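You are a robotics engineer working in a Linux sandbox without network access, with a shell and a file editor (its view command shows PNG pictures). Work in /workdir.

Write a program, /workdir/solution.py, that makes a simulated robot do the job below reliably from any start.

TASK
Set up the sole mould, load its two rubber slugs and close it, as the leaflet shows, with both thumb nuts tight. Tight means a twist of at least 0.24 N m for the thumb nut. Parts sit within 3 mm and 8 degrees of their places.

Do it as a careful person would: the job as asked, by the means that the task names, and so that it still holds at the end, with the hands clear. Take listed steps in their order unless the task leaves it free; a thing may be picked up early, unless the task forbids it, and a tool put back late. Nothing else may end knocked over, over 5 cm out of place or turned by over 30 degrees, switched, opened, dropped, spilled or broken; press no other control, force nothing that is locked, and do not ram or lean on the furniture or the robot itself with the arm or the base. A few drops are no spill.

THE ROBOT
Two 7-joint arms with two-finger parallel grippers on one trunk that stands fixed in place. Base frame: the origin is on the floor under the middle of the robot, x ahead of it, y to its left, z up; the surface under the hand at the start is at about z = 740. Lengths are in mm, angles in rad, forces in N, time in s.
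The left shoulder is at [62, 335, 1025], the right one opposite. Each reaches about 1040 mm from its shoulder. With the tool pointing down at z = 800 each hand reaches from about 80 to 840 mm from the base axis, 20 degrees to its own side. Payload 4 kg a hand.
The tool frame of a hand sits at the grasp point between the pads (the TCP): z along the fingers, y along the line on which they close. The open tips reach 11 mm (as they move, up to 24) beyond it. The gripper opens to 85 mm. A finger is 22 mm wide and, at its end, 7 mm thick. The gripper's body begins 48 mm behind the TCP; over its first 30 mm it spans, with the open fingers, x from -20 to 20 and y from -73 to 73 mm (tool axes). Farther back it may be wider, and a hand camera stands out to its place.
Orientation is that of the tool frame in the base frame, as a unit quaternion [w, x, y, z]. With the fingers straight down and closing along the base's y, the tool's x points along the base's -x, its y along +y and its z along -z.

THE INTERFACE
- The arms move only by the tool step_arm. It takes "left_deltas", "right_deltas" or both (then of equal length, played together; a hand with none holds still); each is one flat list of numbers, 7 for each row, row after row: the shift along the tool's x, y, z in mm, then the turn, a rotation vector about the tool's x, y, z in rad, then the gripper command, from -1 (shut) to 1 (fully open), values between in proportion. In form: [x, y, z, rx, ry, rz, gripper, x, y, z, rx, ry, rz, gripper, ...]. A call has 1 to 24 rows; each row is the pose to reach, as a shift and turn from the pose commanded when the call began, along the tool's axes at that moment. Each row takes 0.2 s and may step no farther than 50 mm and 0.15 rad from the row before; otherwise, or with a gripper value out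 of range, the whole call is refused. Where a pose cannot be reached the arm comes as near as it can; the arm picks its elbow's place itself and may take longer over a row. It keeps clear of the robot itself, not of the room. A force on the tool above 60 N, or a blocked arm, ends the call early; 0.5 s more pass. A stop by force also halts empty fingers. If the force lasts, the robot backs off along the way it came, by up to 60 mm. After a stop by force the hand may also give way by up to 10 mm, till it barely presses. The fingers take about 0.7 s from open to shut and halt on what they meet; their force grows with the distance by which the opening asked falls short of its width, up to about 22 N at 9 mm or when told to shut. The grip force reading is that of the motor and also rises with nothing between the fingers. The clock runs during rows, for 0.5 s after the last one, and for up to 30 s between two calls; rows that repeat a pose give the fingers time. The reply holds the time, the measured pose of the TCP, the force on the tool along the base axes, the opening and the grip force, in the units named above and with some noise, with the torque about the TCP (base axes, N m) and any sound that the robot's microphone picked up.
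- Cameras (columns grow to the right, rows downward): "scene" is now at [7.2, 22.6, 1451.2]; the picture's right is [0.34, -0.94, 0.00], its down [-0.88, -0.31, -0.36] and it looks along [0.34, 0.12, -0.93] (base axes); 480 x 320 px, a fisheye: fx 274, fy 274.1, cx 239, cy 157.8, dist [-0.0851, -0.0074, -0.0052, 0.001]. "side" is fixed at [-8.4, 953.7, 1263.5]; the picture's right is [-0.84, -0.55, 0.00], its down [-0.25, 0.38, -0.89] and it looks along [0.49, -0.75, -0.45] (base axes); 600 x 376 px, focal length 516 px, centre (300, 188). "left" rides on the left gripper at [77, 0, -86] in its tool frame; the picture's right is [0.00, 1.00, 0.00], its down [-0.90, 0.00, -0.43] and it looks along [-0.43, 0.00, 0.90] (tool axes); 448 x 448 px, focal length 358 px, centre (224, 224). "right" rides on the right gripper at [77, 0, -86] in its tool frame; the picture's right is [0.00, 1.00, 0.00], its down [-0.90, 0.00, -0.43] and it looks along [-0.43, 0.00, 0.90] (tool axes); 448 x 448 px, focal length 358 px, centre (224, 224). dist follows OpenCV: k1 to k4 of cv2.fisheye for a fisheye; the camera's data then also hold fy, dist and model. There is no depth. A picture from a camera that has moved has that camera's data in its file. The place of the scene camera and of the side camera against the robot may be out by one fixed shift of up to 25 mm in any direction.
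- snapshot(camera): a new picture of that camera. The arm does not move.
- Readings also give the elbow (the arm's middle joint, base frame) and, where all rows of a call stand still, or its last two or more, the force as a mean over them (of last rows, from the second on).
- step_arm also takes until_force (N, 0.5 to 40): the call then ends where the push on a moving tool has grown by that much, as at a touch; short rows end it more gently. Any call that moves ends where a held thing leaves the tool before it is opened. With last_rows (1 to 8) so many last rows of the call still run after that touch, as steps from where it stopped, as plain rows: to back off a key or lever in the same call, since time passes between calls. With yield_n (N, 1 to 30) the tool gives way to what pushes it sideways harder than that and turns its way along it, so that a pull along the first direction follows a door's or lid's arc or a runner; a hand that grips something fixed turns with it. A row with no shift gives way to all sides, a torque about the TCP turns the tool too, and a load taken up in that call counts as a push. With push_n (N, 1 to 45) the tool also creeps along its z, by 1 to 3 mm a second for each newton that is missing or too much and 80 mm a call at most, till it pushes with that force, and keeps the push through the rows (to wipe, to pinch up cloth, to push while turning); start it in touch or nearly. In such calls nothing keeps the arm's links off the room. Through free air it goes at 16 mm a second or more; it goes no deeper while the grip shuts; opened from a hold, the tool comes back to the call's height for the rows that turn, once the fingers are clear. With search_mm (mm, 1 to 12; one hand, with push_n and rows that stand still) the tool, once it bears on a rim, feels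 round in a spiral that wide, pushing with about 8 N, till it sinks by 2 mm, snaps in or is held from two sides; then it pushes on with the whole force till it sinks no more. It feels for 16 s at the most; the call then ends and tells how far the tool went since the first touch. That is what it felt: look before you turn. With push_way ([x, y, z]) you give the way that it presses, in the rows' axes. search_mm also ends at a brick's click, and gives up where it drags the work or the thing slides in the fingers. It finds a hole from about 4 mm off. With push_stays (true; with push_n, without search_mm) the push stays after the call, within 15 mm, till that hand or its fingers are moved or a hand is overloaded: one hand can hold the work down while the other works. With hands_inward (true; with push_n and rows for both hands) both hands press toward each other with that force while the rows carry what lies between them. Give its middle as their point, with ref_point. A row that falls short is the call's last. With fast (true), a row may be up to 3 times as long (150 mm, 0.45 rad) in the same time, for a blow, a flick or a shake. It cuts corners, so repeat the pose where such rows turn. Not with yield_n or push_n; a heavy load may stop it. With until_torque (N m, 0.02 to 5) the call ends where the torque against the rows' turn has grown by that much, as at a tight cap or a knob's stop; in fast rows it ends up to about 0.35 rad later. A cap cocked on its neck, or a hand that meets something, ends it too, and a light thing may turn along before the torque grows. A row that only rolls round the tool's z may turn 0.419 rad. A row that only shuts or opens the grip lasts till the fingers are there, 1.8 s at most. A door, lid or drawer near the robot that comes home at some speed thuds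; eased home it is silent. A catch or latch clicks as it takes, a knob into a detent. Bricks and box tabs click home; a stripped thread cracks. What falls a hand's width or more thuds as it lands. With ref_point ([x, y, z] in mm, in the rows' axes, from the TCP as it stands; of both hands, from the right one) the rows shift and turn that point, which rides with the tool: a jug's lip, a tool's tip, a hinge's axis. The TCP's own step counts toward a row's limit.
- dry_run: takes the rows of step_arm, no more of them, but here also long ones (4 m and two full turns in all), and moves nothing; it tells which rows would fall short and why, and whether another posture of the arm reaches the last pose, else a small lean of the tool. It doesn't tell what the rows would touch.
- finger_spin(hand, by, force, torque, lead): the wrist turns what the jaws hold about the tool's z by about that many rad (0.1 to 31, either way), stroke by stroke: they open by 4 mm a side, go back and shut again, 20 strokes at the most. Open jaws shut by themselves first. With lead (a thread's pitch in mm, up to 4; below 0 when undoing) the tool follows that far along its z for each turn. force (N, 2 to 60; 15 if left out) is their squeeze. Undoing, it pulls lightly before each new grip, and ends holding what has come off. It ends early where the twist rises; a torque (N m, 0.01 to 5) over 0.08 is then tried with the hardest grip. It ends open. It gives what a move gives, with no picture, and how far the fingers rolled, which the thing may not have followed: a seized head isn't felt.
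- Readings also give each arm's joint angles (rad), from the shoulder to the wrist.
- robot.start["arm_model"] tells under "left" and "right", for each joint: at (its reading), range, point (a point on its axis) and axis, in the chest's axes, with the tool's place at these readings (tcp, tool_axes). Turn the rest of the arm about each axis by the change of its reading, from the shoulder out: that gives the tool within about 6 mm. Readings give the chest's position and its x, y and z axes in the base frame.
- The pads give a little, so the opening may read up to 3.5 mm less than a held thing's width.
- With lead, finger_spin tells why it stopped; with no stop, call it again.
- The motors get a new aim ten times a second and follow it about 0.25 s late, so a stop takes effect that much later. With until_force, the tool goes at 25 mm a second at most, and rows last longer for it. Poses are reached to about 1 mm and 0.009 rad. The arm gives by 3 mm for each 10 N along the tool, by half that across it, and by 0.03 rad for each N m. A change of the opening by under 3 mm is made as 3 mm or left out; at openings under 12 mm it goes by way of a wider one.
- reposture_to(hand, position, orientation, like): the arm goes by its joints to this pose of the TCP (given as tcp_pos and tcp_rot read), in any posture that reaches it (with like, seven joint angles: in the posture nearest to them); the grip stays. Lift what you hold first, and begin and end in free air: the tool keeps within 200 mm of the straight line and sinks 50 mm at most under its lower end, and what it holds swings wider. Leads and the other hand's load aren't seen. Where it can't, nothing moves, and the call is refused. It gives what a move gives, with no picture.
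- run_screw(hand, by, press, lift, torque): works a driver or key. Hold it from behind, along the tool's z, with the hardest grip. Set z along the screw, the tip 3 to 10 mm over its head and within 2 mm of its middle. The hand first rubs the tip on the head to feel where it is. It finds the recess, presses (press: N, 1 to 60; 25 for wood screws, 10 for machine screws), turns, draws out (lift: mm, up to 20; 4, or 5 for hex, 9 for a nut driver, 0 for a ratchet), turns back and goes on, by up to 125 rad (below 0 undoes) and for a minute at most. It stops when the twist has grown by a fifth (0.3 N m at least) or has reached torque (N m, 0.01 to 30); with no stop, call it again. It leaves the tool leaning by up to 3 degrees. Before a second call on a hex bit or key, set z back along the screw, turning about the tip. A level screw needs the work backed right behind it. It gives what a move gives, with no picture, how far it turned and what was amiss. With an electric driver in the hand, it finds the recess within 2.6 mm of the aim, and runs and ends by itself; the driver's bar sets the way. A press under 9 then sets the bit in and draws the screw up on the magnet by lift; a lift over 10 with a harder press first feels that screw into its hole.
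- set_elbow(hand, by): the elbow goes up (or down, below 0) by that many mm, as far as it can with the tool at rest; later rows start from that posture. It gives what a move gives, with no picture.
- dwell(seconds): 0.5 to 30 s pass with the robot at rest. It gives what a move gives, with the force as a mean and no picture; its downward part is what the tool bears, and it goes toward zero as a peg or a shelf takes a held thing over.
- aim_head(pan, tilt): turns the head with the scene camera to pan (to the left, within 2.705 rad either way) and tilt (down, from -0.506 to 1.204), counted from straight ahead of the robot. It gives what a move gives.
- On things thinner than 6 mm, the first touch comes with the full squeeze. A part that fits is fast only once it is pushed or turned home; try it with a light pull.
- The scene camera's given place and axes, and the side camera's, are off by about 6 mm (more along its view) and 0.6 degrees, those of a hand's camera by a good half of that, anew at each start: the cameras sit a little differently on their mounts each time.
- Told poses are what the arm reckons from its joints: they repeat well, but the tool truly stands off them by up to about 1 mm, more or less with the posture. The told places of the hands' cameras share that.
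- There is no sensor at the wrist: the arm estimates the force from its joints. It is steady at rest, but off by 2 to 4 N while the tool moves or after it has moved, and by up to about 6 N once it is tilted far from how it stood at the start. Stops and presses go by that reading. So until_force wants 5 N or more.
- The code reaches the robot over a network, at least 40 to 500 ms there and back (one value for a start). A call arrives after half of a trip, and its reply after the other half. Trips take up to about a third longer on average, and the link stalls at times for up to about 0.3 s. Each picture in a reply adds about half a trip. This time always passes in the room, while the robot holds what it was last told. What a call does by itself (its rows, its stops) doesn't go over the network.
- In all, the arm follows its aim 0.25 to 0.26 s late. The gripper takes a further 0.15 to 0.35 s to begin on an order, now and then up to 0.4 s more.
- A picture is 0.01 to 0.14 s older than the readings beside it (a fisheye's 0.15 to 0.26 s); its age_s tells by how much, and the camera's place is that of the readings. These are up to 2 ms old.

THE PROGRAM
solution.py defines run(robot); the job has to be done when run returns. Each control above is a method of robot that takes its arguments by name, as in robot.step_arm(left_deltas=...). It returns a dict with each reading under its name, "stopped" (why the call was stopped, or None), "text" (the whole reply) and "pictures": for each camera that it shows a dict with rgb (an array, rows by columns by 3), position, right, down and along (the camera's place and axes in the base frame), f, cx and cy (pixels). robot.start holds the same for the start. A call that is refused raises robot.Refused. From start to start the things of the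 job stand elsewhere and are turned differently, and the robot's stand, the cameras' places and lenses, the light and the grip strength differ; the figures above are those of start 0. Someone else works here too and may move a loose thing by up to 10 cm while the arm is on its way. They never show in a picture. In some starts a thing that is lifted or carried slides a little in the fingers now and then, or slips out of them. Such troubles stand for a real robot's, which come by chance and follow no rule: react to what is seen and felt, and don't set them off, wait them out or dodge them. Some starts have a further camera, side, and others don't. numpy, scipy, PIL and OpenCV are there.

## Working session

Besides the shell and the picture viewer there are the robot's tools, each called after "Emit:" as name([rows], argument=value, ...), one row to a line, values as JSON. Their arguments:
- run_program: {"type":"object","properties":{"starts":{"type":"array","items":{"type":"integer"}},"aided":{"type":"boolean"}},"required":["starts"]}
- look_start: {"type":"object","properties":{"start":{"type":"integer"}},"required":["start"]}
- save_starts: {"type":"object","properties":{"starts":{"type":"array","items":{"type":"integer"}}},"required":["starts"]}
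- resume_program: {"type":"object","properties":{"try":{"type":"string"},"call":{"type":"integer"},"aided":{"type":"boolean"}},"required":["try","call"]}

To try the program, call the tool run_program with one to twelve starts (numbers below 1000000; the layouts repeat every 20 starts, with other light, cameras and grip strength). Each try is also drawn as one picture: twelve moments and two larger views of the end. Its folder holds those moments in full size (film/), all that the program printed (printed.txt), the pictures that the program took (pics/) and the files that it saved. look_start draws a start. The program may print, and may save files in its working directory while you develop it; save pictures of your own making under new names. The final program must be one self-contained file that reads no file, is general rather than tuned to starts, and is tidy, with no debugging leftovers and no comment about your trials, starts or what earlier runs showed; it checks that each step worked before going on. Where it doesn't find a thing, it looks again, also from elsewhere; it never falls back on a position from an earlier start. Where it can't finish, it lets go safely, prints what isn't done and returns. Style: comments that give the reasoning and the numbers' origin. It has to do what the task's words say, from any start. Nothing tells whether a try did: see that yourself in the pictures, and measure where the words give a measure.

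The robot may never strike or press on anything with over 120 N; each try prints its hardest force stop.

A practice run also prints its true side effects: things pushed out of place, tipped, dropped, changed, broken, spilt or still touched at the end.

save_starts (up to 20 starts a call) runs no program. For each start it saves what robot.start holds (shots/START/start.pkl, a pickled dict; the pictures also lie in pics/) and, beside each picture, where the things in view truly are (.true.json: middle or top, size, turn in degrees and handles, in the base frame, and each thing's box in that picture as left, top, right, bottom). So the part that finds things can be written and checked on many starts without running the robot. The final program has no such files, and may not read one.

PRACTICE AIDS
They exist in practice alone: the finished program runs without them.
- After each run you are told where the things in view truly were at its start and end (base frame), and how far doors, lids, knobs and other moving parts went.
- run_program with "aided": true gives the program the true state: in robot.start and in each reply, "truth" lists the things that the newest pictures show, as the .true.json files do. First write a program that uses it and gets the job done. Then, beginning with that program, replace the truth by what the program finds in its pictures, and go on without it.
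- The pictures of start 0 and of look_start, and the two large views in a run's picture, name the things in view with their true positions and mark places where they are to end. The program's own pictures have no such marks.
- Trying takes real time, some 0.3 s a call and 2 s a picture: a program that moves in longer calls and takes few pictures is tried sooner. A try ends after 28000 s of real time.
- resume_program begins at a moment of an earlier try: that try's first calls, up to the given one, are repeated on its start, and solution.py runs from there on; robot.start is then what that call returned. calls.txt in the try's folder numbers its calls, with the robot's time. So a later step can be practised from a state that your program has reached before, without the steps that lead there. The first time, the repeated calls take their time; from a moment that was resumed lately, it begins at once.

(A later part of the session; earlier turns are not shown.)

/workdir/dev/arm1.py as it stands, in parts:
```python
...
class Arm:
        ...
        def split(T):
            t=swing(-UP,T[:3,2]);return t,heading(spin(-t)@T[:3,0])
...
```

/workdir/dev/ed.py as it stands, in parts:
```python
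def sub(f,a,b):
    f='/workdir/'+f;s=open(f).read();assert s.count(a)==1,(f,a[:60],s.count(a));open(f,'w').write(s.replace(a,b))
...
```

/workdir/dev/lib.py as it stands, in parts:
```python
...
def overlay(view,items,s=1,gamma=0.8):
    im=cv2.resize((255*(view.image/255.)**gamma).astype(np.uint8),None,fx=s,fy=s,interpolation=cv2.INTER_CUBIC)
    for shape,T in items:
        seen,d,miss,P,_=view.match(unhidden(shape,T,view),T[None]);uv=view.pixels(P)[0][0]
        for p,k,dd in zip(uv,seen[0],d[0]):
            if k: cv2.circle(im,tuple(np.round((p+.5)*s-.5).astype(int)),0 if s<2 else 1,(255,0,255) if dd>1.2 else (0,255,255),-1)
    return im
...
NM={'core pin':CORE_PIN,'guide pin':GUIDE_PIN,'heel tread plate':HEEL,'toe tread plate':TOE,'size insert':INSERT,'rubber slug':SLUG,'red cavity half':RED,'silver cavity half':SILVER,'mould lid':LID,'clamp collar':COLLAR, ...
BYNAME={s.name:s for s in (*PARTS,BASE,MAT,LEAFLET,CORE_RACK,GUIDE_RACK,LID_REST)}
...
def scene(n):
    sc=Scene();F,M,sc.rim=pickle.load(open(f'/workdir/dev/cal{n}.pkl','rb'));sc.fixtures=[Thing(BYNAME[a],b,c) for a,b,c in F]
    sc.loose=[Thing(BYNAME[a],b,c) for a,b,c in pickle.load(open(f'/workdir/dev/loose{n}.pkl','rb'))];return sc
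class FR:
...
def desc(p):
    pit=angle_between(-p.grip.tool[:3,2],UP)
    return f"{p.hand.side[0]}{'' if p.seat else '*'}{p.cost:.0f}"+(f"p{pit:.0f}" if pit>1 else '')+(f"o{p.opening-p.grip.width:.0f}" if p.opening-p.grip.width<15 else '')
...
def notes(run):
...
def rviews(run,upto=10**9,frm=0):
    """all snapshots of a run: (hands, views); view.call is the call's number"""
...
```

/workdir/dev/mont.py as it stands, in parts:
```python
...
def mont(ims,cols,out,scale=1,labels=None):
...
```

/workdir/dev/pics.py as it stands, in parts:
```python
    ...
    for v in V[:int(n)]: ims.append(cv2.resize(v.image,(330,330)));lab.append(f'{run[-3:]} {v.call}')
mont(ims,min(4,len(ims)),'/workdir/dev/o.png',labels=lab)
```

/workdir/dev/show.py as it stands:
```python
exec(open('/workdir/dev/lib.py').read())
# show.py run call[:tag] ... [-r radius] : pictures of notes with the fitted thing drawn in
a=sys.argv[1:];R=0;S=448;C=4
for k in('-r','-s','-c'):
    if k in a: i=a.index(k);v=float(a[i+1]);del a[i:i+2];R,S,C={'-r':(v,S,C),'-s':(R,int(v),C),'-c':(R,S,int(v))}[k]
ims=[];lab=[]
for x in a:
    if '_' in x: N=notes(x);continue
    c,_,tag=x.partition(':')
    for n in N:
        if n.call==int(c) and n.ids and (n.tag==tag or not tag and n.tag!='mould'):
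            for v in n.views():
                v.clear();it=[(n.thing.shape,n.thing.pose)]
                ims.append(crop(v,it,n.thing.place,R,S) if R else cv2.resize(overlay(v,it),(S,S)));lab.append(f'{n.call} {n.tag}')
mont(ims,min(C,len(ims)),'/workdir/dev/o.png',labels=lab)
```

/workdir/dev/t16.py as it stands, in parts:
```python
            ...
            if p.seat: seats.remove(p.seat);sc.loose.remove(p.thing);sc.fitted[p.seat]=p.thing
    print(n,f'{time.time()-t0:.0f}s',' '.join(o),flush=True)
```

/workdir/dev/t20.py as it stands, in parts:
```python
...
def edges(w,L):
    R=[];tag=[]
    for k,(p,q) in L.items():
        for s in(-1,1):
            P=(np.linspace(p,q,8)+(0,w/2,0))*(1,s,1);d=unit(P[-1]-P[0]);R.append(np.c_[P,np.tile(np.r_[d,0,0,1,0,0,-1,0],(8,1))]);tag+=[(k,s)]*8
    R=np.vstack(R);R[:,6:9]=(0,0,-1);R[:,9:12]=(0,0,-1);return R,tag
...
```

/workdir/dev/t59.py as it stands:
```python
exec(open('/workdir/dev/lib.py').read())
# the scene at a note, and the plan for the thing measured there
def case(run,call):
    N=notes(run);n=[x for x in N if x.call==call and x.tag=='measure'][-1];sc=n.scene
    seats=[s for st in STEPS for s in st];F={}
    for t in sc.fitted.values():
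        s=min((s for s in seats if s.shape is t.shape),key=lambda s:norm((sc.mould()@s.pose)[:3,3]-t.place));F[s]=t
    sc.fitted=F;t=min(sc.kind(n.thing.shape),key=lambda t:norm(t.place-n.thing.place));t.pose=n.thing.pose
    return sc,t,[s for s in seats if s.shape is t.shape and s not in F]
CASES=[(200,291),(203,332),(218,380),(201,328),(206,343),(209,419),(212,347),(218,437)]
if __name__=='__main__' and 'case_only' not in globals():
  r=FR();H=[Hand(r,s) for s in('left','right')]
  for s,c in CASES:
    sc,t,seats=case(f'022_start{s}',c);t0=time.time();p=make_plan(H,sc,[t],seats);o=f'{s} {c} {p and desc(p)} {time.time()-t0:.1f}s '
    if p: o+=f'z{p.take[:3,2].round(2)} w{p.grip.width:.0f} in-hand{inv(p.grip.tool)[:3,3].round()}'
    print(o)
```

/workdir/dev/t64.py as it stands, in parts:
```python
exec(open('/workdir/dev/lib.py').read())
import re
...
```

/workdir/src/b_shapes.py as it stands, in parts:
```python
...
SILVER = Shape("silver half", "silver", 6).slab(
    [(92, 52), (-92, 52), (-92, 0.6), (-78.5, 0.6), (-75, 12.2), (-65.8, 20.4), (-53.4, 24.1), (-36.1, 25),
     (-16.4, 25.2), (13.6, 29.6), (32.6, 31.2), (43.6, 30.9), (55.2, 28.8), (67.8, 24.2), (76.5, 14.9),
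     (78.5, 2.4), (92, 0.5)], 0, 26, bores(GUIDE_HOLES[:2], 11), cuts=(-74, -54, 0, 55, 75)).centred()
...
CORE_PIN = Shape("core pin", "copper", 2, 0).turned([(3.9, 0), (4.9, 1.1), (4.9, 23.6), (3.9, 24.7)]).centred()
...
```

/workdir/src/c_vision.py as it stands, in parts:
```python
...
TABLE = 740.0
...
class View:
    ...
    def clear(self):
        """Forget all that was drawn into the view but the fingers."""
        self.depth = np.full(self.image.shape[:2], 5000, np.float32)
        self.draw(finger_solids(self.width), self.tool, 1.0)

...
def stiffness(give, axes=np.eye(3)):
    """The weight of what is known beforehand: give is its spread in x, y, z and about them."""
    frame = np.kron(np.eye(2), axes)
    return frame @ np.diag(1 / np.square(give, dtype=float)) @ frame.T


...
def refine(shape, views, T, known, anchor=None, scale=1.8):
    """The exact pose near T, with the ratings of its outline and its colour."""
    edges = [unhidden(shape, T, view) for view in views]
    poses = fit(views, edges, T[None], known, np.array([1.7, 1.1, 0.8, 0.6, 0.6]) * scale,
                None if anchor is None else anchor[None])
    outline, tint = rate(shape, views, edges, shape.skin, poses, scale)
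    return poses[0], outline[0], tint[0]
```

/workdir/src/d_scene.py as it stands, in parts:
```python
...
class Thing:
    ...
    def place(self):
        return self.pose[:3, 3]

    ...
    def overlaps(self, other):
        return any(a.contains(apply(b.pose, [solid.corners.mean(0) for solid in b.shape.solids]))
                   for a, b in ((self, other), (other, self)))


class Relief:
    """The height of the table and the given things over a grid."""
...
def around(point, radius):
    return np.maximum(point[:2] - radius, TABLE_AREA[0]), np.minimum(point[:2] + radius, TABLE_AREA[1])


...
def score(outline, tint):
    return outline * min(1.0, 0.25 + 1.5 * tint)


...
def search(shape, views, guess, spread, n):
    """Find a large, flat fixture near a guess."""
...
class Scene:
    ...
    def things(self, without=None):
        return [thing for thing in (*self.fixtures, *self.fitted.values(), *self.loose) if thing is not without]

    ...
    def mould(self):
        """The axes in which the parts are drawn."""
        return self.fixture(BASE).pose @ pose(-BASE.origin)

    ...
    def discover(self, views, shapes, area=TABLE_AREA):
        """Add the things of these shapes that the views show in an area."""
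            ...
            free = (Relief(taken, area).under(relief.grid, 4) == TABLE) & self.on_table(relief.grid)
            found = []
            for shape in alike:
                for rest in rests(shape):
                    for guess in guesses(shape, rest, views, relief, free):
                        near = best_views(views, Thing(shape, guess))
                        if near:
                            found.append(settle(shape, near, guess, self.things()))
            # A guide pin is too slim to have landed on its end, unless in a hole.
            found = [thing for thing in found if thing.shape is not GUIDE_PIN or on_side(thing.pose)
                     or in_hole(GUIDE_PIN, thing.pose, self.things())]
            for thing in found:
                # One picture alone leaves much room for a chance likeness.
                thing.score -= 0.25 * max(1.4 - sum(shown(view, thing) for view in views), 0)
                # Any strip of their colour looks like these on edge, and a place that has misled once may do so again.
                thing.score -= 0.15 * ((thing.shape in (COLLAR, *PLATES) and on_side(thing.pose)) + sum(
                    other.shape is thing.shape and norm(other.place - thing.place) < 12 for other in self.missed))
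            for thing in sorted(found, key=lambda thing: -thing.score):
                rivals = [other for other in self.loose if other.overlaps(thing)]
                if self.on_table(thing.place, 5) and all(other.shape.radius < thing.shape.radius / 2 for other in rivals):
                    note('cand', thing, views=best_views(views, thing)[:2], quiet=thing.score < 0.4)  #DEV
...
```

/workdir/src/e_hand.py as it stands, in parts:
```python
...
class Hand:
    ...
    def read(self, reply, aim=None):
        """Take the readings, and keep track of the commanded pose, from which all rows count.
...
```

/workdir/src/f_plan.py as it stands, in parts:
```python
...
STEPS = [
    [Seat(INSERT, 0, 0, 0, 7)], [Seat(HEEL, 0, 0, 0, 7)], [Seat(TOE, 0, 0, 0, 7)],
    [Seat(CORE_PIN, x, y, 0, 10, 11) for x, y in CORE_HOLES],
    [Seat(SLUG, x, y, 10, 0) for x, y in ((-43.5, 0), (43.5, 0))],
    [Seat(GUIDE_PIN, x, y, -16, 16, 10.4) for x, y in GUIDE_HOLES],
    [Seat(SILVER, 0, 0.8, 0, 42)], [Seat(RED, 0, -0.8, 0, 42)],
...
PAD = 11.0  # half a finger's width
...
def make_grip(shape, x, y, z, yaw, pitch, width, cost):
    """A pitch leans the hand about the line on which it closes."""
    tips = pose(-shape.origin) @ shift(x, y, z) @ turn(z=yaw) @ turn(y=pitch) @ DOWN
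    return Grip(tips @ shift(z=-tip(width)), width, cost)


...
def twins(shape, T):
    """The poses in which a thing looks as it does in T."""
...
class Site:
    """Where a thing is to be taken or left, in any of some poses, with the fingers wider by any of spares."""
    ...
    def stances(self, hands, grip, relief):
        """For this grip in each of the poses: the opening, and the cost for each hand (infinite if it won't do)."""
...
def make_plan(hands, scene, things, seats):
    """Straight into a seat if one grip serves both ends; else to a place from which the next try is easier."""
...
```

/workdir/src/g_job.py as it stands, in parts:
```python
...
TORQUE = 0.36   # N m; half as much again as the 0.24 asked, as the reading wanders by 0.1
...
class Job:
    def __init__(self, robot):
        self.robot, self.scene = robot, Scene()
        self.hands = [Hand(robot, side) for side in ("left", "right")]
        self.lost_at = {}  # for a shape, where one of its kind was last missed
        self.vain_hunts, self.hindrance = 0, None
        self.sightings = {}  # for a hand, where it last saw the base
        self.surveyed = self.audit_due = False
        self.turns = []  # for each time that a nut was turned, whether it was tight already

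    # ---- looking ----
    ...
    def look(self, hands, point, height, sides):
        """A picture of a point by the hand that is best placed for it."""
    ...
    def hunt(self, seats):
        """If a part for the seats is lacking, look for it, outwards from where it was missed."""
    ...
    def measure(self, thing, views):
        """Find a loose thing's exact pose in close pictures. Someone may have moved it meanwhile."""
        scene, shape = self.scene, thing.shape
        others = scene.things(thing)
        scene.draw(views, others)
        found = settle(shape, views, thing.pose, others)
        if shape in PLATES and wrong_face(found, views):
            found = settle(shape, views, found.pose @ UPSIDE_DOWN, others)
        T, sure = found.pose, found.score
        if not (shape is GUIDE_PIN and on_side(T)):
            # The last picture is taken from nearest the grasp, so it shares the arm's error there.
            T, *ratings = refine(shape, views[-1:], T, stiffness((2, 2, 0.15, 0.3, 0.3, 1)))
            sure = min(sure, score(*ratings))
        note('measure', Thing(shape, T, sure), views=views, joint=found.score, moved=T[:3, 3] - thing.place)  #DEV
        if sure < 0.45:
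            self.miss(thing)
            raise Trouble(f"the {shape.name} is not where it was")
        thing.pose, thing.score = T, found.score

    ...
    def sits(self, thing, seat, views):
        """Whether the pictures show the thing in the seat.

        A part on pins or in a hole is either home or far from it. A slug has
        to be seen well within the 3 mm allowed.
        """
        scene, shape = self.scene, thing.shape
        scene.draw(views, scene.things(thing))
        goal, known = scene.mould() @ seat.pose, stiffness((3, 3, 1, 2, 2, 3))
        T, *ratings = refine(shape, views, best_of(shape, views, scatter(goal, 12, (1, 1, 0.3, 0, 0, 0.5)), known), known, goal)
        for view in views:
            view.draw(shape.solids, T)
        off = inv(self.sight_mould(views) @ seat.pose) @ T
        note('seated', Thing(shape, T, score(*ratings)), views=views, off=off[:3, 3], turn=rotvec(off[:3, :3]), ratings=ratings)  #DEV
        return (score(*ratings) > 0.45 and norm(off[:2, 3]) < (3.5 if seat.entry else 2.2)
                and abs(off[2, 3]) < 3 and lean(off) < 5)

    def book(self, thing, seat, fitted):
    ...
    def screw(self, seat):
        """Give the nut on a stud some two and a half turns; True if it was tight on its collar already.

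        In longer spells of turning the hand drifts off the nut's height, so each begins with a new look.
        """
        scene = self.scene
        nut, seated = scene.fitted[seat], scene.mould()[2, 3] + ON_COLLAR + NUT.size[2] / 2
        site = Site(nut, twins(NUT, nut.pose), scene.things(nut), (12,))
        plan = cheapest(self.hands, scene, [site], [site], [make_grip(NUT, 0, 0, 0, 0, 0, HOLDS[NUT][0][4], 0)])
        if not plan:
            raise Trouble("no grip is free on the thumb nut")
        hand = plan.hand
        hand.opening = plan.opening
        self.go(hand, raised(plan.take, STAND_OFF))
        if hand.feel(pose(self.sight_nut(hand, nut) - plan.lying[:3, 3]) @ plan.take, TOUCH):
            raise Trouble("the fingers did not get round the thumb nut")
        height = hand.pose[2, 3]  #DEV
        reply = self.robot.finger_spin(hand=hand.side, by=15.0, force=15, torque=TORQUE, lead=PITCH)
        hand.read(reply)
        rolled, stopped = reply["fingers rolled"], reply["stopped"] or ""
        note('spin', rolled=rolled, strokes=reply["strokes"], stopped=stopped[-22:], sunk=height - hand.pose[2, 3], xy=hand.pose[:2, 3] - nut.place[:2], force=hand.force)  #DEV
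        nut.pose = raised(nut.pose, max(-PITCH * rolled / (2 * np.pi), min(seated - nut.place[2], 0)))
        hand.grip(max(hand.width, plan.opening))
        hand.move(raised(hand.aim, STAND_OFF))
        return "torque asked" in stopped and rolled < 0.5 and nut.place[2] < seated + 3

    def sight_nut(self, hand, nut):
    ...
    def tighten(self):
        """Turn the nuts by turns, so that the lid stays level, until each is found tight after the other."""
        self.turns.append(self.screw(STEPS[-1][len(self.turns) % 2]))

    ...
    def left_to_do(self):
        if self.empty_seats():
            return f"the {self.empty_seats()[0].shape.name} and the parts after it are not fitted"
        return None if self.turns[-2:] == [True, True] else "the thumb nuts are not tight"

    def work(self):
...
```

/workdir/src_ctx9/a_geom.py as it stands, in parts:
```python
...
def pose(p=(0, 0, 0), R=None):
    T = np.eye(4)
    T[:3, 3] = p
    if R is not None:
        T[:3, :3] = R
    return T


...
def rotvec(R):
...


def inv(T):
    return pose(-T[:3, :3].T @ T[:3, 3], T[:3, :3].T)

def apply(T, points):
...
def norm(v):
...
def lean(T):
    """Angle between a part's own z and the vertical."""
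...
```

```bash
cd /workdir; cp -r src src_ctx10; cat dev/ed.py; python3 - <<'E'
exec(open('/workdir/dev/ed.py').read())
sub('d_scene.py','''            # A guide pin is too slim to have landed on its end, unless in a hole.
''','''            found = [thing for thing in found
                     if not any(other.shape is thing.shape and other.overlaps(thing) for other in self.fitted.values())]
            # A guide pin is too slim to have landed on its end, unless in a hole.
''')
sub('g_job.py','''            T, *ratings = refine(shape, views[-1:], T, stiffness((2, 2, 0.15, 0.3, 0.3, 1)))
            sure = min(sure, score(*ratings))
''','''            # Metal mirrors the dark hand from there, so only the outline counts.
            T, outline, _ = refine(shape, views[-1:], T, stiffness((2, 2, 0.15, 0.3, 0.3, 1)))
            sure = min(sure, outline)
''')
sub('g_job.py','''        to be seen well within the 3 mm allowed.
''','''        to be seen well within the 3 mm allowed before it first counts as fitted.
''')
sub('g_job.py','''        return (score(*ratings) > 0.45 and norm(off[:2, 3]) < (3.5 if seat.entry else 2.2)
                and abs(off[2, 3]) < 3 and lean(off) < 5)
''','''        play = 3.5 if seat.entry else 3 if seat in scene.fitted else 2
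        return score(*ratings) > 0.45 and norm(off[:2, 3]) < play and abs(off[2, 3]) < 3 and lean(off) < 5
''')
sub('g_job.py','''        self.turns = []  # for each time that a nut was turned, whether it was tight already
''','''        self.turns = []  # for each time that a nut was turned, how tight it was found
''')
sub('g_job.py','''        """Give the nut on a stud some two and a half turns; True if it was tight on its collar already.

        In longer spells of turning the hand drifts off the nut's height, so each begins with a new look.
''','''        """Give the nut on a stud some two and a half turns, and tell how tight it is on its collar.

        That is 2 if it took the full twist without turning, 1 if it did so after turning or
        the pads slipped at nearly that twist, else 0. In longer spells of turning the hand
        drifts off the nut's height, so each begins with a new look.
''')
sub('g_job.py','''        return "torque asked" in stopped and rolled < 0.5 and nut.place[2] < seated + 3
''','''        slip = re.search(r"at about ([\\d.]+) N m", stopped)
        twist = TORQUE if "torque asked" in stopped else float(slip[1]) if slip else 0
        return 0 if twist < 0.8 * TORQUE or nut.place[2] > seated + 3 else 2 if rolled < 0.5 else 1
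''')
sub('g_job.py','''        """Turn the nuts by turns, so that the lid stays level, until each is found tight after the other."""
''','''        """Turn the nuts by turns, so that the lid stays level."""
''')
sub('g_job.py','''        return None if self.turns[-2:] == [True, True] else "the thumb nuts are not tight"
''','''        # Tightening one nut may slacken the other, so each is tried again until it has proved itself.
        tight = all(sum(turns) >= 3 and turns[-1] for turns in (self.turns[::2], self.turns[1::2]))
        return None if tight else "the thumb nuts are not tight"
''')
E
head -32 src/a_geom.py; cat src/b_shapes.py | sed -n 1,250p
```

```text
def sub(f,a,b):
    f='/workdir/'+f;s=open(f).read();assert s.count(a)==1,(f,a[:60],s.count(a));open(f,'w').write(s.replace(a,b))
def between(f,a,b,new):
    """replace from the start of a up to the start of b"""
    f='/workdir/'+f;s=open(f).read();assert s.count(a)==1,(f,a,s.count(a));i=s.index(a);j=s.index(b,i+1) if b else len(s);open(f,'w').write(s[:i]+new+s[j:])
import contextlib
import functools
import itertools

import cv2
import numpy as np
from scipy.optimize import least_squares
from scipy.spatial import ConvexHull
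from scipy.spatial.transform import Rotation

# ----------------------------------------------------------------------------
# Poses are 4 x 4 matrices. Lengths are in mm and angles in degrees.
# ----------------------------------------------------------------------------
UP = np.array([0.0, 0.0, 1.0])


def pose(p=(0, 0, 0), R=None):
    T = np.eye(4)
    T[:3, 3] = p
    if R is not None:
        T[:3, :3] = R
    return T


def shift(x=0.0, y=0.0, z=0.0):
    return pose((x, y, z))


def spin(vector):
    """Rotation matrix (or matrices) of a rotation vector given in degrees."""
    return Rotation.from_rotvec(np.radians(vector)).as_matrix()



# ----------------------------------------------------------------------------
# Models of the things. One model serves three ends: its edges are matched to
# the pictures, its skin is tested for colour, and its solids tell what it
# hides from a camera and what the hand must keep clear of.
# ----------------------------------------------------------------------------
class Solid:
    """The convex hull of some corners."""

    def __init__(self, corners):
        self.corners = np.asarray(corners, float)
        self.planes = np.unique(ConvexHull(self.corners).equations.round(5), axis=0)

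    def span(self, points, ways, grow=0.0):
        """The s at which the rays points + s * ways enter and leave (enter > leave: a miss)."""
        room = grow - points @ self.planes[:, :3].T - self.planes[:, 3]
        rate = ways @ self.planes[:, :3].T + 1e-9
        s = room / rate
        return np.where(rate < 0, s, -np.inf).max(-1), np.where(rate > 0, s, np.inf).min(-1)


def at_height(outline, z):
    return np.c_[outline, np.full(len(outline), z)]


def circle(radius, x=0.0, y=0.0, n=16):
    a = np.arange(n) * 2 * np.pi / n
    return np.c_[x + radius * np.cos(a), y + radius * np.sin(a)]


def oblong(length, width, corner=0.0, x=0.0, y=0.0):
    signs = np.array([(1, 1), (-1, 1), (-1, -1), (1, -1)])
    if not corner:
        return signs * (length / 2, width / 2) + (x, y)
    arc = circle(corner, n=12)
    return np.vstack([arc[np.arange(3 * i, 3 * i + 4) % 12] + sign * (length / 2 - corner, width / 2 - corner)
                      for i, sign in enumerate(signs)]) + (x, y)


def block(xs, ys, zs):
    return Solid(list(itertools.product(xs, ys, zs)))


def dots(outline, step):
    """Points and directions along a closed outline, about step apart."""
    legs = np.roll(outline, -1, axis=0) - outline
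    ends = np.cumsum(norm(legs))
    n = int(ends[-1] / step)
    s = (np.arange(n) + 0.5) * ends[-1] / n
    leg = np.searchsorted(ends, s)
    ways = unit(legs)[leg]
    return outline[leg] + legs[leg] - ways * (ends[leg] - s)[:, None], ways


class Shape:
    """Built up of slabs and turned pieces; outlines run anticlockwise.

    A row of edges holds a point, the edge's direction, the normals of its two
    faces, and a radius if it stands for the outline of a barrel, whose place
    depends on the view. A row of skin holds a point and its normal.
    """

    def __init__(self, name, colour, step, repeats=360):
        self.name, self.colour, self.step = name, colour, step
        self.repeats = repeats  # it looks the same after this turn about z; 0 if round
        self.edges, self.skin, self.solids = np.zeros((0, 13)), np.zeros((0, 6)), []
        self.holes = []

    def add_edges(self, points, ways, one, other, radius=0.0):
        columns = np.broadcast_arrays(points, ways, one, other)
        self.edges = np.vstack([self.edges, np.column_stack([*columns, np.full(len(points), radius)])])

    def add_skin(self, points, normals):
        self.skin = np.vstack([self.skin, np.hstack(np.broadcast_arrays(points, normals))])

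    def mark(self, outline, z, face=1, step=None):
        """The rim of a hole, or a painted line, on a face that looks up (1) or down (-1)."""
        points, ways = dots(outline, step or self.step)
        self.add_edges(at_height(points, z), at_height(ways, 0), face * UP, face * UP)
        return self

    def cover(self, outline, z, face=1, holes=()):
        step = min(0.8 * self.step, np.ptp(outline, axis=0).min() / 2)
        grid = itertools.product(*[np.arange(a + step / 2, b, step) for a, b in zip(outline.min(0), outline.max(0))])
        points = [p for p in grid if cv2.pointPolygonTest(outline.astype(np.float32), p, True) > 1.2
                  and all(np.hypot(p[0] - x, p[1] - y) > d / 2 + 1.2 for x, y, d in holes)]
        self.add_skin(at_height(points, z), face * UP)
        return self

    def slab(self, outline, z0, z1, holes=(), coloured=True, cuts=()):
        """An upright prism with through holes (x, y, diameter), convex between the x of its cuts."""
        outline = np.array(outline, float)
        self.holes += [(x, y, z1) for x, y, _ in holes]
        points, ways = dots(outline, self.step)
        outward = at_height(ways[:, ::-1] * (1, -1), 0)
        for z, face in ((z0, -1), (z1, 1)):
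            self.add_edges(at_height(points, z), at_height(ways, 0), face * UP, outward)
            for x, y, d in holes:
                self.mark(circle(d / 2, x, y, 32), z, face, d / 5)
            if coloured:
                self.cover(outline, z, face, holes)
        if coloured:
            self.add_skin(at_height(points, (z0 + z1) / 2), outward)
        fine = np.vstack([outline, dots(outline, 1.0)[0]]) if cuts else outline
        for a, b in zip((-np.inf, *cuts), (*cuts, np.inf)):
            piece = fine[(fine[:, 0] > a - 1) & (fine[:, 0] < b + 1)].astype(np.float32)
            piece = cv2.approxPolyDP(cv2.convexHull(piece), 0.5, True)[:, 0]
            self.solids.append(Solid(np.vstack([at_height(piece, z0), at_height(piece, z1)])))
        return self

    def turned(self, profile, x=0.0, y=0.0, bore=0.0, coloured=True):
        """A round piece from its profile of (radius, z), foot first."""
        profile = np.array(profile, float)
        rays = at_height(circle(1, n=int(np.clip(2 * np.pi * profile[:, 0].max() / self.step, 8, 32))), 0)
        axis = np.array([x, y, 0.0])
        legs = unit(np.diff(profile, axis=0))
        normals = [-UP] + [rays * dz - UP * dr for dr, dz in legs] + [UP]
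        for i, (r, z) in enumerate(profile):
            self.add_edges(axis + rays * r + UP * z, np.cross(UP, rays), normals[i], normals[i + 1])
        for (r0, z0), (r1, z1) in zip(profile, profile[1:]):
            if abs(r1 - r0) < 0.1 * (z1 - z0):
                r = max(r0, r1)
                line = axis + UP * np.linspace(z0, z1, int((z1 - z0) / self.step) + 3)[1:-1, None]
                self.add_edges(line, UP, UP, -UP, r)
                self.add_edges(line, -UP, UP, -UP, r)
                for point in line[::2] if coloured else ():
                    self.add_skin(point + rays * r, rays)
        for (r, z), face in ((profile[0], -1), (profile[-1], 1)):
            holes = [(x, y, bore)] if bore else []
            if bore:
                self.mark(circle(bore / 2, x, y, 32), z, face, bore / 6)
            if coloured:
                self.cover(circle(r, x, y), z, face, holes)
        self.solids.append(Solid(np.vstack([at_height(circle(r, x, y, 12), z) for r, z in profile])))
        return self

    def centred(self):
        """Move the origin to the middle; origin keeps where that lay in the drawing."""
        corners = np.vstack([solid.corners for solid in self.solids])
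        self.origin = (corners.min(0) + corners.max(0)) / 2
        self.corners = corners - self.origin
        self.size = np.ptp(corners, axis=0)
        self.radius = norm(self.corners).max()
        self.edges[:, :3] -= self.origin
        self.skin[:, :3] -= self.origin
        self.holes = np.reshape(self.holes, (-1, 3)) - self.origin
        self.solids = [Solid(solid.corners - self.origin) for solid in self.solids]
        return self

    def depth(self, T):
        """How far below its middle the thing reaches in this pose."""
        return -(self.corners @ T[2, :3]).min()


# All sizes were measured in hand-camera pictures of the parts. They are drawn
# in the mould's axes: x towards TOE, y away from the red stripe, z up from
# the top of the base.
GUIDE_HOLES = [(-74, 40), (74, 40), (-74, -40), (74, -40)]
CORE_HOLES = [(-22, 0), (21, 0), (-66, 0), (65, 5)]
DOWELS = [(-44, -13), (-44, 13), (0, -17), (0, 17), (34, -18), (52, 16)]
STUDS = [(-106, 0), (106, 0)]
RACK_HOLES = [(x, 0) for x in (-96, -32, 32, 96)]


def bores(places, diameter):
    return [(x, y, diameter) for x, y in places]


def base_shape():
    shape = Shape("base", "stripe", 7).slab(oblong(244, 132, 6), -24, 0, bores(GUIDE_HOLES, 10.4), False)
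    stripe = oblong(121, 10, y=-60)
    shape.mark(stripe, 0).cover(stripe, 0)
    for x, y in DOWELS:
        shape.mark(circle(1.75, x, y), 7, step=1.8).solids.append(block((x - 2, x + 2), (y - 2, y + 2), (0, 7)))
    for x, y in STUDS:
        shape.turned([(4.7, 0), (4.7, 59), (4, 60)], x, y, coloured=False)
    return shape.centred()


def lid_shape():
    shape = Shape("lid", "silver", 7, 180).slab(oblong(240, 104, 6), 0, 8, bores(GUIDE_HOLES + STUDS, 11.8))
    shape.slab(oblong(92, 15.5), 32, 42.5, coloured=False)
    shape.solids += [block((x - 6, x + 6), (-8, 8), (8, 44)) for x in (-40, 40)]
    return shape.centred()


def leaflet_shape():
    """A 420 x 300 card that leans back at 60 degrees on a flat foot.

    Its printed frame runs close beside its rim, so its skin is the strip of
    table that must show just round its foot.
    """
    shape = Shape("leaflet", "table", 8)
    slope = np.array([0, 0.5, 0.866])
    face = np.cross((1, 0, 0), slope)
    shape.add_edges(np.outer(np.arange(-204, 210, 8), (1, 0, 0)) + 2 * UP, (1, 0, 0), face, face)
    for x in (-210, 210):
        shape.add_edges(np.outer(np.arange(6, 200, 8), slope) + (x, 0, 2), slope, face, face)
    points = dots(oblong(432, 206, y=97), 8)[0]
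    shape.add_skin(at_height(points[points[:, 1] < 70], 0), UP)
    shape.solids = [Solid([(x, y, z) for x in (-210, 210) for y, z in ((0, 0), (0, 2), (150, 262), (188, 0))])]
    return shape.centred()


def mat_shape():
    """Parts cover much of a mat, so its skin too is the table round it."""
    shape = Shape("mat", "table", 14, 180).slab(oblong(270, 300), 0, 9, coloured=False)
    shape.add_skin(at_height(dots(oblong(284, 314), 14)[0], 0), UP)
    return shape.centred()


BASE = base_shape()
LEAFLET = leaflet_shape()
MAT = mat_shape()
LID_REST = Shape("lid rest", "wood", 6, 180).slab(oblong(140, 50), 0, 7).centred()
CORE_RACK = Shape("core pin rack", "wood", 6, 180).slab(oblong(230, 24.3, 3), 0, 7, bores(RACK_HOLES, 10.8)).centred()
GUIDE_RACK = Shape("guide pin rack", "wood", 6, 180).slab(oblong(230, 24.3, 3), 0, 13, bores(RACK_HOLES, 11.4)).centred()

INSERT = Shape("size insert", "blue", 3).slab(
    [(11.8, 27.6), (-11.8, 24), (-11.8, -25.2), (11.8, -28.2)], 0, 10, bores(DOWELS[2:4], 6)).centred()
HEEL = Shape("heel plate", "brass", 4).slab(
    [(-12.5, 24.3), (-53.2, 22.4), (-65.2, 19), (-74.3, 11.5), (-77.5, 0), (-74.3, -11.5), (-65.3, -19.1),
     (-53.2, -22.5), (-32, -23.5), (-12.5, -25.2)],
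    0, 10, bores(DOWELS[:2], 6) + bores(CORE_HOLES[0::2], 11)).centred()
TOE = Shape("toe plate", "brass", 4).slab(
    [(12.4, 28.2), (12.4, -28.8), (19.5, -29.5), (32.2, -29.6), (44, -28), (55.9, -24.1), (65.9, -18.2),
     (73.8, -8.8), (77.8, 2.9), (75.6, 14.1), (67, 23.2), (55, 27.2), (43, 29.4), (32, 29.8), (22, 29.2)],
    0, 10, bores(DOWELS[4:], 6) + bores(CORE_HOLES[1::2], 11)).centred()
SILVER = Shape("silver half", "silver", 6).slab(
    [(92, 52), (-92, 52), (-92, 0.6), (-78.5, 0.6), (-75, 12.2), (-65.8, 20.4), (-53.4, 24.1), (-36.1, 25),
     (-16.4, 25.2), (13.6, 29.6), (32.6, 31.2), (43.6, 30.9), (55.2, 28.8), (67.8, 24.2), (76.5, 14.9),
     (78.5, 2.4), (92, 0.5)], 0, 26, bores(GUIDE_HOLES[:2], 11), cuts=(-74, -54, 0, 55, 75)).centred()
RED = Shape("red half", "red", 6).slab(
    [(-92, -52), (92, -52), (92, -0.4), (78, -0.4), (74.4, -9.1), (66, -18.9), (56.2, -24.8), (43.6, -28.8),
     (31.1, -30.4), (15, -30), (-11.9, -26.9), (-32.8, -25.9), (-54.4, -23.6), (-66, -20.1), (-75, -12.3),
     (-78.5, -0.4), (-92, -0.4)], 0, 26, bores(GUIDE_HOLES[2:], 11), cuts=(-74, -54, 0, 50, 72)).centred()
LID = lid_shape()
HANDLE = Shape("lid handle", "black", 7, 180).slab(oblong(108, 32), 0, 44).centred()  # with some room round it
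CORE_PIN = Shape("core pin", "copper", 2, 0).turned([(3.9, 0), (4.9, 1.1), (4.9, 23.6), (3.9, 24.7)]).centred()
GUIDE_PIN = Shape("guide pin", "steel", 2.5, 0).turned([(3, 0), (4.95, 2), (4.95, 56), (3, 58)]).centred()
SLUG = Shape("slug", "rubber", 3, 0).turned([(12.55, 0), (12.55, 14)]).centred()
COLLAR = Shape("collar", "black", 3, 0).turned([(11.75, 0), (11.75, 10)], bore=11.5).centred()
NUT = Shape("thumb nut", "brass", 3, 0).turned([(10, 0), (15.5, 5.3), (14.9, 16)], bore=10).centred()Traceback (most recent call last):
  File "<stdin>", line 2, in <module>
  File "<string>", line 2, in sub
FileNotFoundError: [Errno 2] No such file or directory: '/workdir/d_scene.py'
```

```bash
cd /workdir; cat > dev/ed.py <<'E'
import os
def _p(f): return next(p for p in('/workdir/'+f,'/workdir/src/'+f) if os.path.exists(p))
def sub(f,a,b):
    f=_p(f);s=open(f).read();assert s.count(a)==1,(f,a[:60],s.count(a));open(f,'w').write(s.replace(a,b))
def between(f,a,b,new):
    """replace from the start of a up to the start of b"""
    f=_p(f);s=open(f).read();assert s.count(a)==1,(f,a,s.count(a));i=s.index(a);j=s.index(b,i+1) if b else len(s);open(f,'w').write(s[:i]+new+s[j:])
E
python3 - <<'E'
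exec(open('/workdir/dev/ed.py').read())
sub('a_geom.py','import itertools\n','import itertools\nimport re\n')
sub('d_scene.py','''            # A guide pin is too slim to have landed on its end, unless in a hole.
''','''            found = [thing for thing in found
                     if not any(other.shape is thing.shape and other.overlaps(thing) for other in self.fitted.values())]
            # A guide pin is too slim to have landed on its end, unless in a hole.
''')
sub('g_job.py','''            T, *ratings = refine(shape, views[-1:], T, stiffness((2, 2, 0.15, 0.3, 0.3, 1)))
            sure = min(sure, score(*ratings))
''','''            # A metal top may mirror the dark hand from there, so only the outline counts.
            T, outline, _ = refine(shape, views[-1:], T, stiffness((2, 2, 0.15, 0.3, 0.3, 1)))
            sure = min(sure, outline)
''')
sub('g_job.py','''        to be seen well within the 3 mm allowed.
''','''        to be seen well within the 3 mm allowed before it first counts as fitted.
''')
sub('g_job.py','''        return (score(*ratings) > 0.45 and norm(off[:2, 3]) < (3.5 if seat.entry else 2.2)
                and abs(off[2, 3]) < 3 and lean(off) < 5)
''','''        play = 3.5 if seat.entry else 3 if seat in scene.fitted else 2
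        return score(*ratings) > 0.45 and norm(off[:2, 3]) < play and abs(off[2, 3]) < 3 and lean(off) < 5
''')
sub('g_job.py','''        self.turns = []  # for each time that a nut was turned, whether it was tight already
''','''        self.turns = []  # for each time that a nut was turned, how tight it was found
''')
sub('g_job.py','''        """Give the nut on a stud some two and a half turns; True if it was tight on its collar already.

        In longer spells of turning the hand drifts off the nut's height, so each begins with a new look.
''','''        """Give the nut on a stud some two and a half turns, and tell how tight it is on its collar.

        That is 2 if it took the twist without turning, 1 if it took it after turning, else 0.
        In longer spells of turning the hand drifts off the nut's height, so each begins with a new look.
''')
sub('g_job.py','''        return "torque asked" in stopped and rolled < 0.5 and nut.place[2] < seated + 3
''','''        # In a weak grip the pads slip a little short of the torque, which still leaves a fifth to spare.
        slip = re.search(r"at about ([\\d.]+) N m", stopped)
        twist = TORQUE if "torque asked" in stopped else float(slip[1]) if slip else 0
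        return 0 if twist < 0.8 * TORQUE or nut.place[2] > seated + 3 else 2 if rolled < 0.5 else 1
''')
sub('g_job.py','''        """Turn the nuts by turns, so that the lid stays level, until each is found tight after the other."""
''','''        """Turn the nuts by turns, so that the lid stays level."""
''')
sub('g_job.py','''        return None if self.turns[-2:] == [True, True] else "the thumb nuts are not tight"
''','''        # Tightening one nut may slacken the other, so each has to be found tight more than once.
        tight = all(sum(turns) >= 3 and turns[-1] for turns in (self.turns[::2], self.turns[1::2]))
        return None if tight else "the thumb nuts are not tight"
''')
E
cat > dev/hunt.py <<'E'
exec(open('/workdir/dev/lib.py').read())
# hunt.py run:call:shape ... : discover on the two snapshots up to that call, with the scene as it was then
def at(run,call):
    N=notes(run);n=[x for x in N if x.call<=call][-1];H,V=rviews(run,call,call-14)
    for k,(c,g) in zip(('left','right'),n.cal): H[k].camera=c;H[k].gains=g
    return n.scene,V[-2:]
if __name__=='__main__' and 'lib_only' not in globals():
  ims=[]
  for a in sys.argv[1:]:
    run,call,name=a.split(':');s=BYNAME[name.replace('_',' ')];sc,V=at(run,int(call));old=list(sc.loose);t0=time.time()
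    c=np.mean([v.pose[:3,3]+v.pose[:3,2]*(v.pose[2,3]-TABLE-15)/-v.pose[2,2] for v in V],0)
    sc.discover(V,[s],around(c,140+s.radius));new=[t for t in sc.loose if t not in old]
    print(a,[v.call for v in V],f'{time.time()-t0:.0f}s',[(t.place.round(),round(lean(t.pose)),round(t.score,2)) for t in new],[(t['centre'],t['tilt']) for t in V[-1].truth or [] if NM.get(t['name']) is s])
    for v in V: v.clear();ims.append(overlay(v,[(s,t.pose) for t in new]))
  mont([cv2.resize(i,(400,400)) for i in ims],min(4,len(ims)),'/workdir/dev/o.png')
E
grep -n snapshot runs/023_start227/calls.txt | awk -F: '$1>225 && $1<245' | cut -c1-60;  grep " cand " runs/023_start227/log.txt | awk '$1>225 && $1<245' | cut -c1-100
```

```text
229:229 460.9 s snapshot
232:232 471.3 s snapshot
235:235 478.7 s snapshot
237:237 484.2 s snapshot
240:240 488.6 s snapshot
242:242 493.9 s snapshot
237 484s cand core pin s0.80 [545.4 104.5 776.4] t0
237 484s cand core pin s0.66 [531.5 105.7 779.4] t96
237 484s cand core pin s0.51 [540.9 191.9 786.3] t0
```

```bash
cd /workdir; cat > dev/t65.py <<'E'
case_only=lib_only=1
exec(open('/workdir/dev/t59.py').read());exec(open('/workdir/dev/hunt.py').read().split('\n',1)[1])
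r=FR();H=[Hand(r,s) for s in('left','right')]
sc,V=at('023_start227',237);sc.loose=[t for t in sc.loose if not(t.shape is CORE_PIN and abs(t.place[0]-540)<15 and t.place[1]>80)]
seats=[s for st in STEPS for s in st];sc.fitted={min((s for s in seats if s.shape is t.shape),key=lambda s:norm((sc.mould()@s.pose)[:3,3]-t.place)):t for t in sc.fitted.values()}
old=list(sc.loose);sc.discover(V,[CORE_PIN],around(np.array([540,150]),150));new=[t for t in sc.loose if t not in old];print([(t.place,t.score) for t in new])
p=make_plan(H,sc,new[:1],[s for s in STEPS[3] if s not in sc.fitted]);print(p and desc(p))
c=[n.call for n in notes('023_start220') if n.tag=='measure' and n.thing.shape is SILVER][-1]
sc,t,seats=case('023_start220',c);print(c,t.place,rotvec((inv(sc.mould())@t.pose)[:3,:3]),apply(inv(sc.mould()),t.place),t.score)
src=Site(t,twins(SILVER,t.pose),sc.things(t),(16,10,6));rel=Relief(sc.things())
for x in range(-60,61,10):
  o=''
  for z in(13,18,21):
    ys=np.vstack([s.corners for s in SILVER.solids])
    e=SILVER.edges[:,:3]+SILVER.origin;e=e[abs(e[:,0]-x)<11];lo,hi=e[:,1].min(),e[:,1].max()
    G=[make_grip(SILVER,x,(lo+hi)/2,z+PAD*np.sin(np.radians(abs(pi))),b,pi,hi-lo,0) for pi in(0,-14,14) for b in(0,180)]
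    o+=f' z{z} w{hi-lo:.0f} {min(src.stances(H,g,rel)[1].min() for g in G):.1f}'
  print(x,o)
E
python3 dev/t65.py; python3 dev/show.py 023_start220 $(grep "measure silver" runs/023_start220/log.txt | tail -1 | cut -d' ' -f1):measure
```

```text
[(array([531.46, 105.69, 779.37]), np.float64(0.6568722400619327))]
l*8p90o6
378 [500.29 282.9  788.85] [-8.23 -8.27  1.15] [-62.54  10.32  24.85] 0.9089433045300735
-60  z13 w35 1.7 z18 w35 1.7 z21 w35 1.7
-50  z13 w30 inf z18 w30 inf z21 w30 inf
-40  z13 w28 inf z18 w28 inf z21 w28 inf
-30  z13 w27 inf z18 w27 inf z21 w27 inf
-20  z13 w27 inf z18 w27 inf z21 w27 inf
-10  z13 w27 inf z18 w27 inf z21 w27 inf
0  z13 w25 inf z18 w25 inf z21 w25 inf
10  z13 w24 1.3 z18 w24 1.3 z21 w24 1.3
20  z13 w23 1.0 z18 w23 1.0 z21 w23 1.0
30  z13 w22 1.0 z18 w22 1.0 z21 w22 1.0
40  z13 w22 1.0 z18 w22 1.0 z21 w22 1.0
50  z13 w25 1.0 z18 w25 1.0 z21 w25 1.0
60  z13 w30 1.0 z18 w30 1.0 z21 w30 1.0
```

View /workdir/dev/o.png

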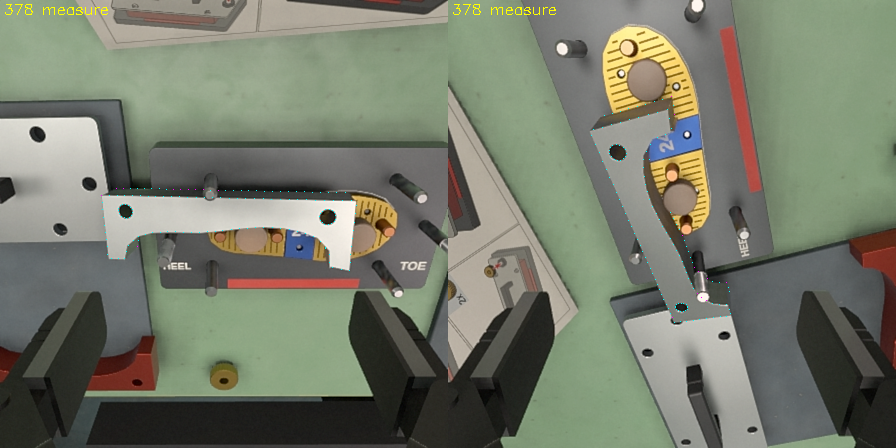

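```bash
cd /workdir; grep -n "levelled\|rests(\|on_side(" src/*.py | cut -c1-170; sed -n 33,111p src/a_geom.py
```

```text
src/d_scene.py:79:def rests(shape):
src/d_scene.py:85:def on_side(T):
src/d_scene.py:184:    if shape is GUIDE_PIN and on_side(rest):
src/d_scene.py:188:    period = 180 if on_side(rest) else shape.repeats
src/d_scene.py:209:def levelled(T):
src/d_scene.py:212:    T = pose(T[:3, 3], spin(swing(axis, unit(axis * ((1, 1, 0) if on_side(T) else UP)))) @ T[:3, :3])
src/d_scene.py:213:    return T @ turn(z=wrap(2 * heading(T[2])) / 2) if on_side(T) else T
src/d_scene.py:236:    return shape in (CORE_PIN, GUIDE_PIN) and not on_side(T) and any(
src/d_scene.py:247:    if shape is GUIDE_PIN and on_side(guess):
src/d_scene.py:250:    flat, n, slack = levelled(guess), 24 if shape.repeats == 0 else 80, 2 + shape.radius / 15
src/d_scene.py:256:        if shape.repeats == 360 or (on_side(flat) and shape is NUT):
src/d_scene.py:455:                for rest in rests(shape):
src/d_scene.py:463:            found = [thing for thing in found if thing.shape is not GUIDE_PIN or on_side(thing.pose)
src/d_scene.py:469:                thing.score -= 0.15 * ((thing.shape in (COLLAR, *PLATES) and on_side(thing.pose)) + sum(
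src/f_plan.py:217:                         for angle in (range(0, 360, 45) if on_side(rest) else (0,))]
src/f_plan.py:239:    exact, stages = (every, rests(shape)[1:]) if shape is GUIDE_PIN else (top_grips(shape), rests(shape))
src/g_job.py:115:        if not (shape is GUIDE_PIN and on_side(T)):
src/g_job.py:145:            last = self.sightings[hand] = pose(T[:3, 3], levelled(T)[:3, :3])
src/g_job.py:380:        for rest in rests(load.shape)[:2]:
src/g_job.py:382:                costs = site.stances([hand], grip, relief)[1][0] + 9 * on_side(rest)


def turn(x=0.0, y=0.0, z=0.0):
    return pose(R=spin([x, y, z]))


def rotvec(R):
    return np.degrees(Rotation.from_matrix(R).as_rotvec())


def inv(T):
    return pose(-T[:3, :3].T @ T[:3, 3], T[:3, :3].T)


def apply(T, points):
    return np.asarray(points, float) @ T[:3, :3].T + T[:3, 3]


def norm(v):
    return np.linalg.norm(v, axis=-1)


def unit(v):
    return v / np.maximum(norm(v), 1e-9)[..., None]


def wrap(angle):
    return (angle + 180) % 360 - 180


def heading(v):
    return np.degrees(np.arctan2(v[1], v[0]))


def dot(a, b):
    return np.einsum("...i,...i->...", a, b)


def angle_between(a, b):
    return np.degrees(np.arctan2(norm(np.cross(a, b)), dot(a, b)))


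def swing(a, b):
    """Rotation vector of the shortest turn that takes direction a to b."""
    return unit(np.cross(a, b)) * angle_between(a, b)


def lean(T):
    """Angle between a part's own z and the vertical."""
    return angle_between(T[:3, 2], UP)


def gap(A, B):
    """Distance and angle between two poses."""
    return norm(A[:3, 3] - B[:3, 3]), norm(rotvec(A[:3, :3].T @ B[:3, :3]))


def blend(A, B, s):
    R = A[:3, :3] @ spin(rotvec(A[:3, :3].T @ B[:3, :3]) * s)
    return pose(A[:3, 3] + (B[:3, 3] - A[:3, 3]) * s, R)


def raised(T, dz):
    return shift(z=dz) @ T


# Fingers down, camera on the robot's side of the hand.
DOWN = turn(y=180)


class Trouble(Exception):
    """A step did not work out; the caller looks again and tries anew."""


class Dropped(Trouble):
    """The fingers have lost what they held."""


class Impossible(Exception):
```

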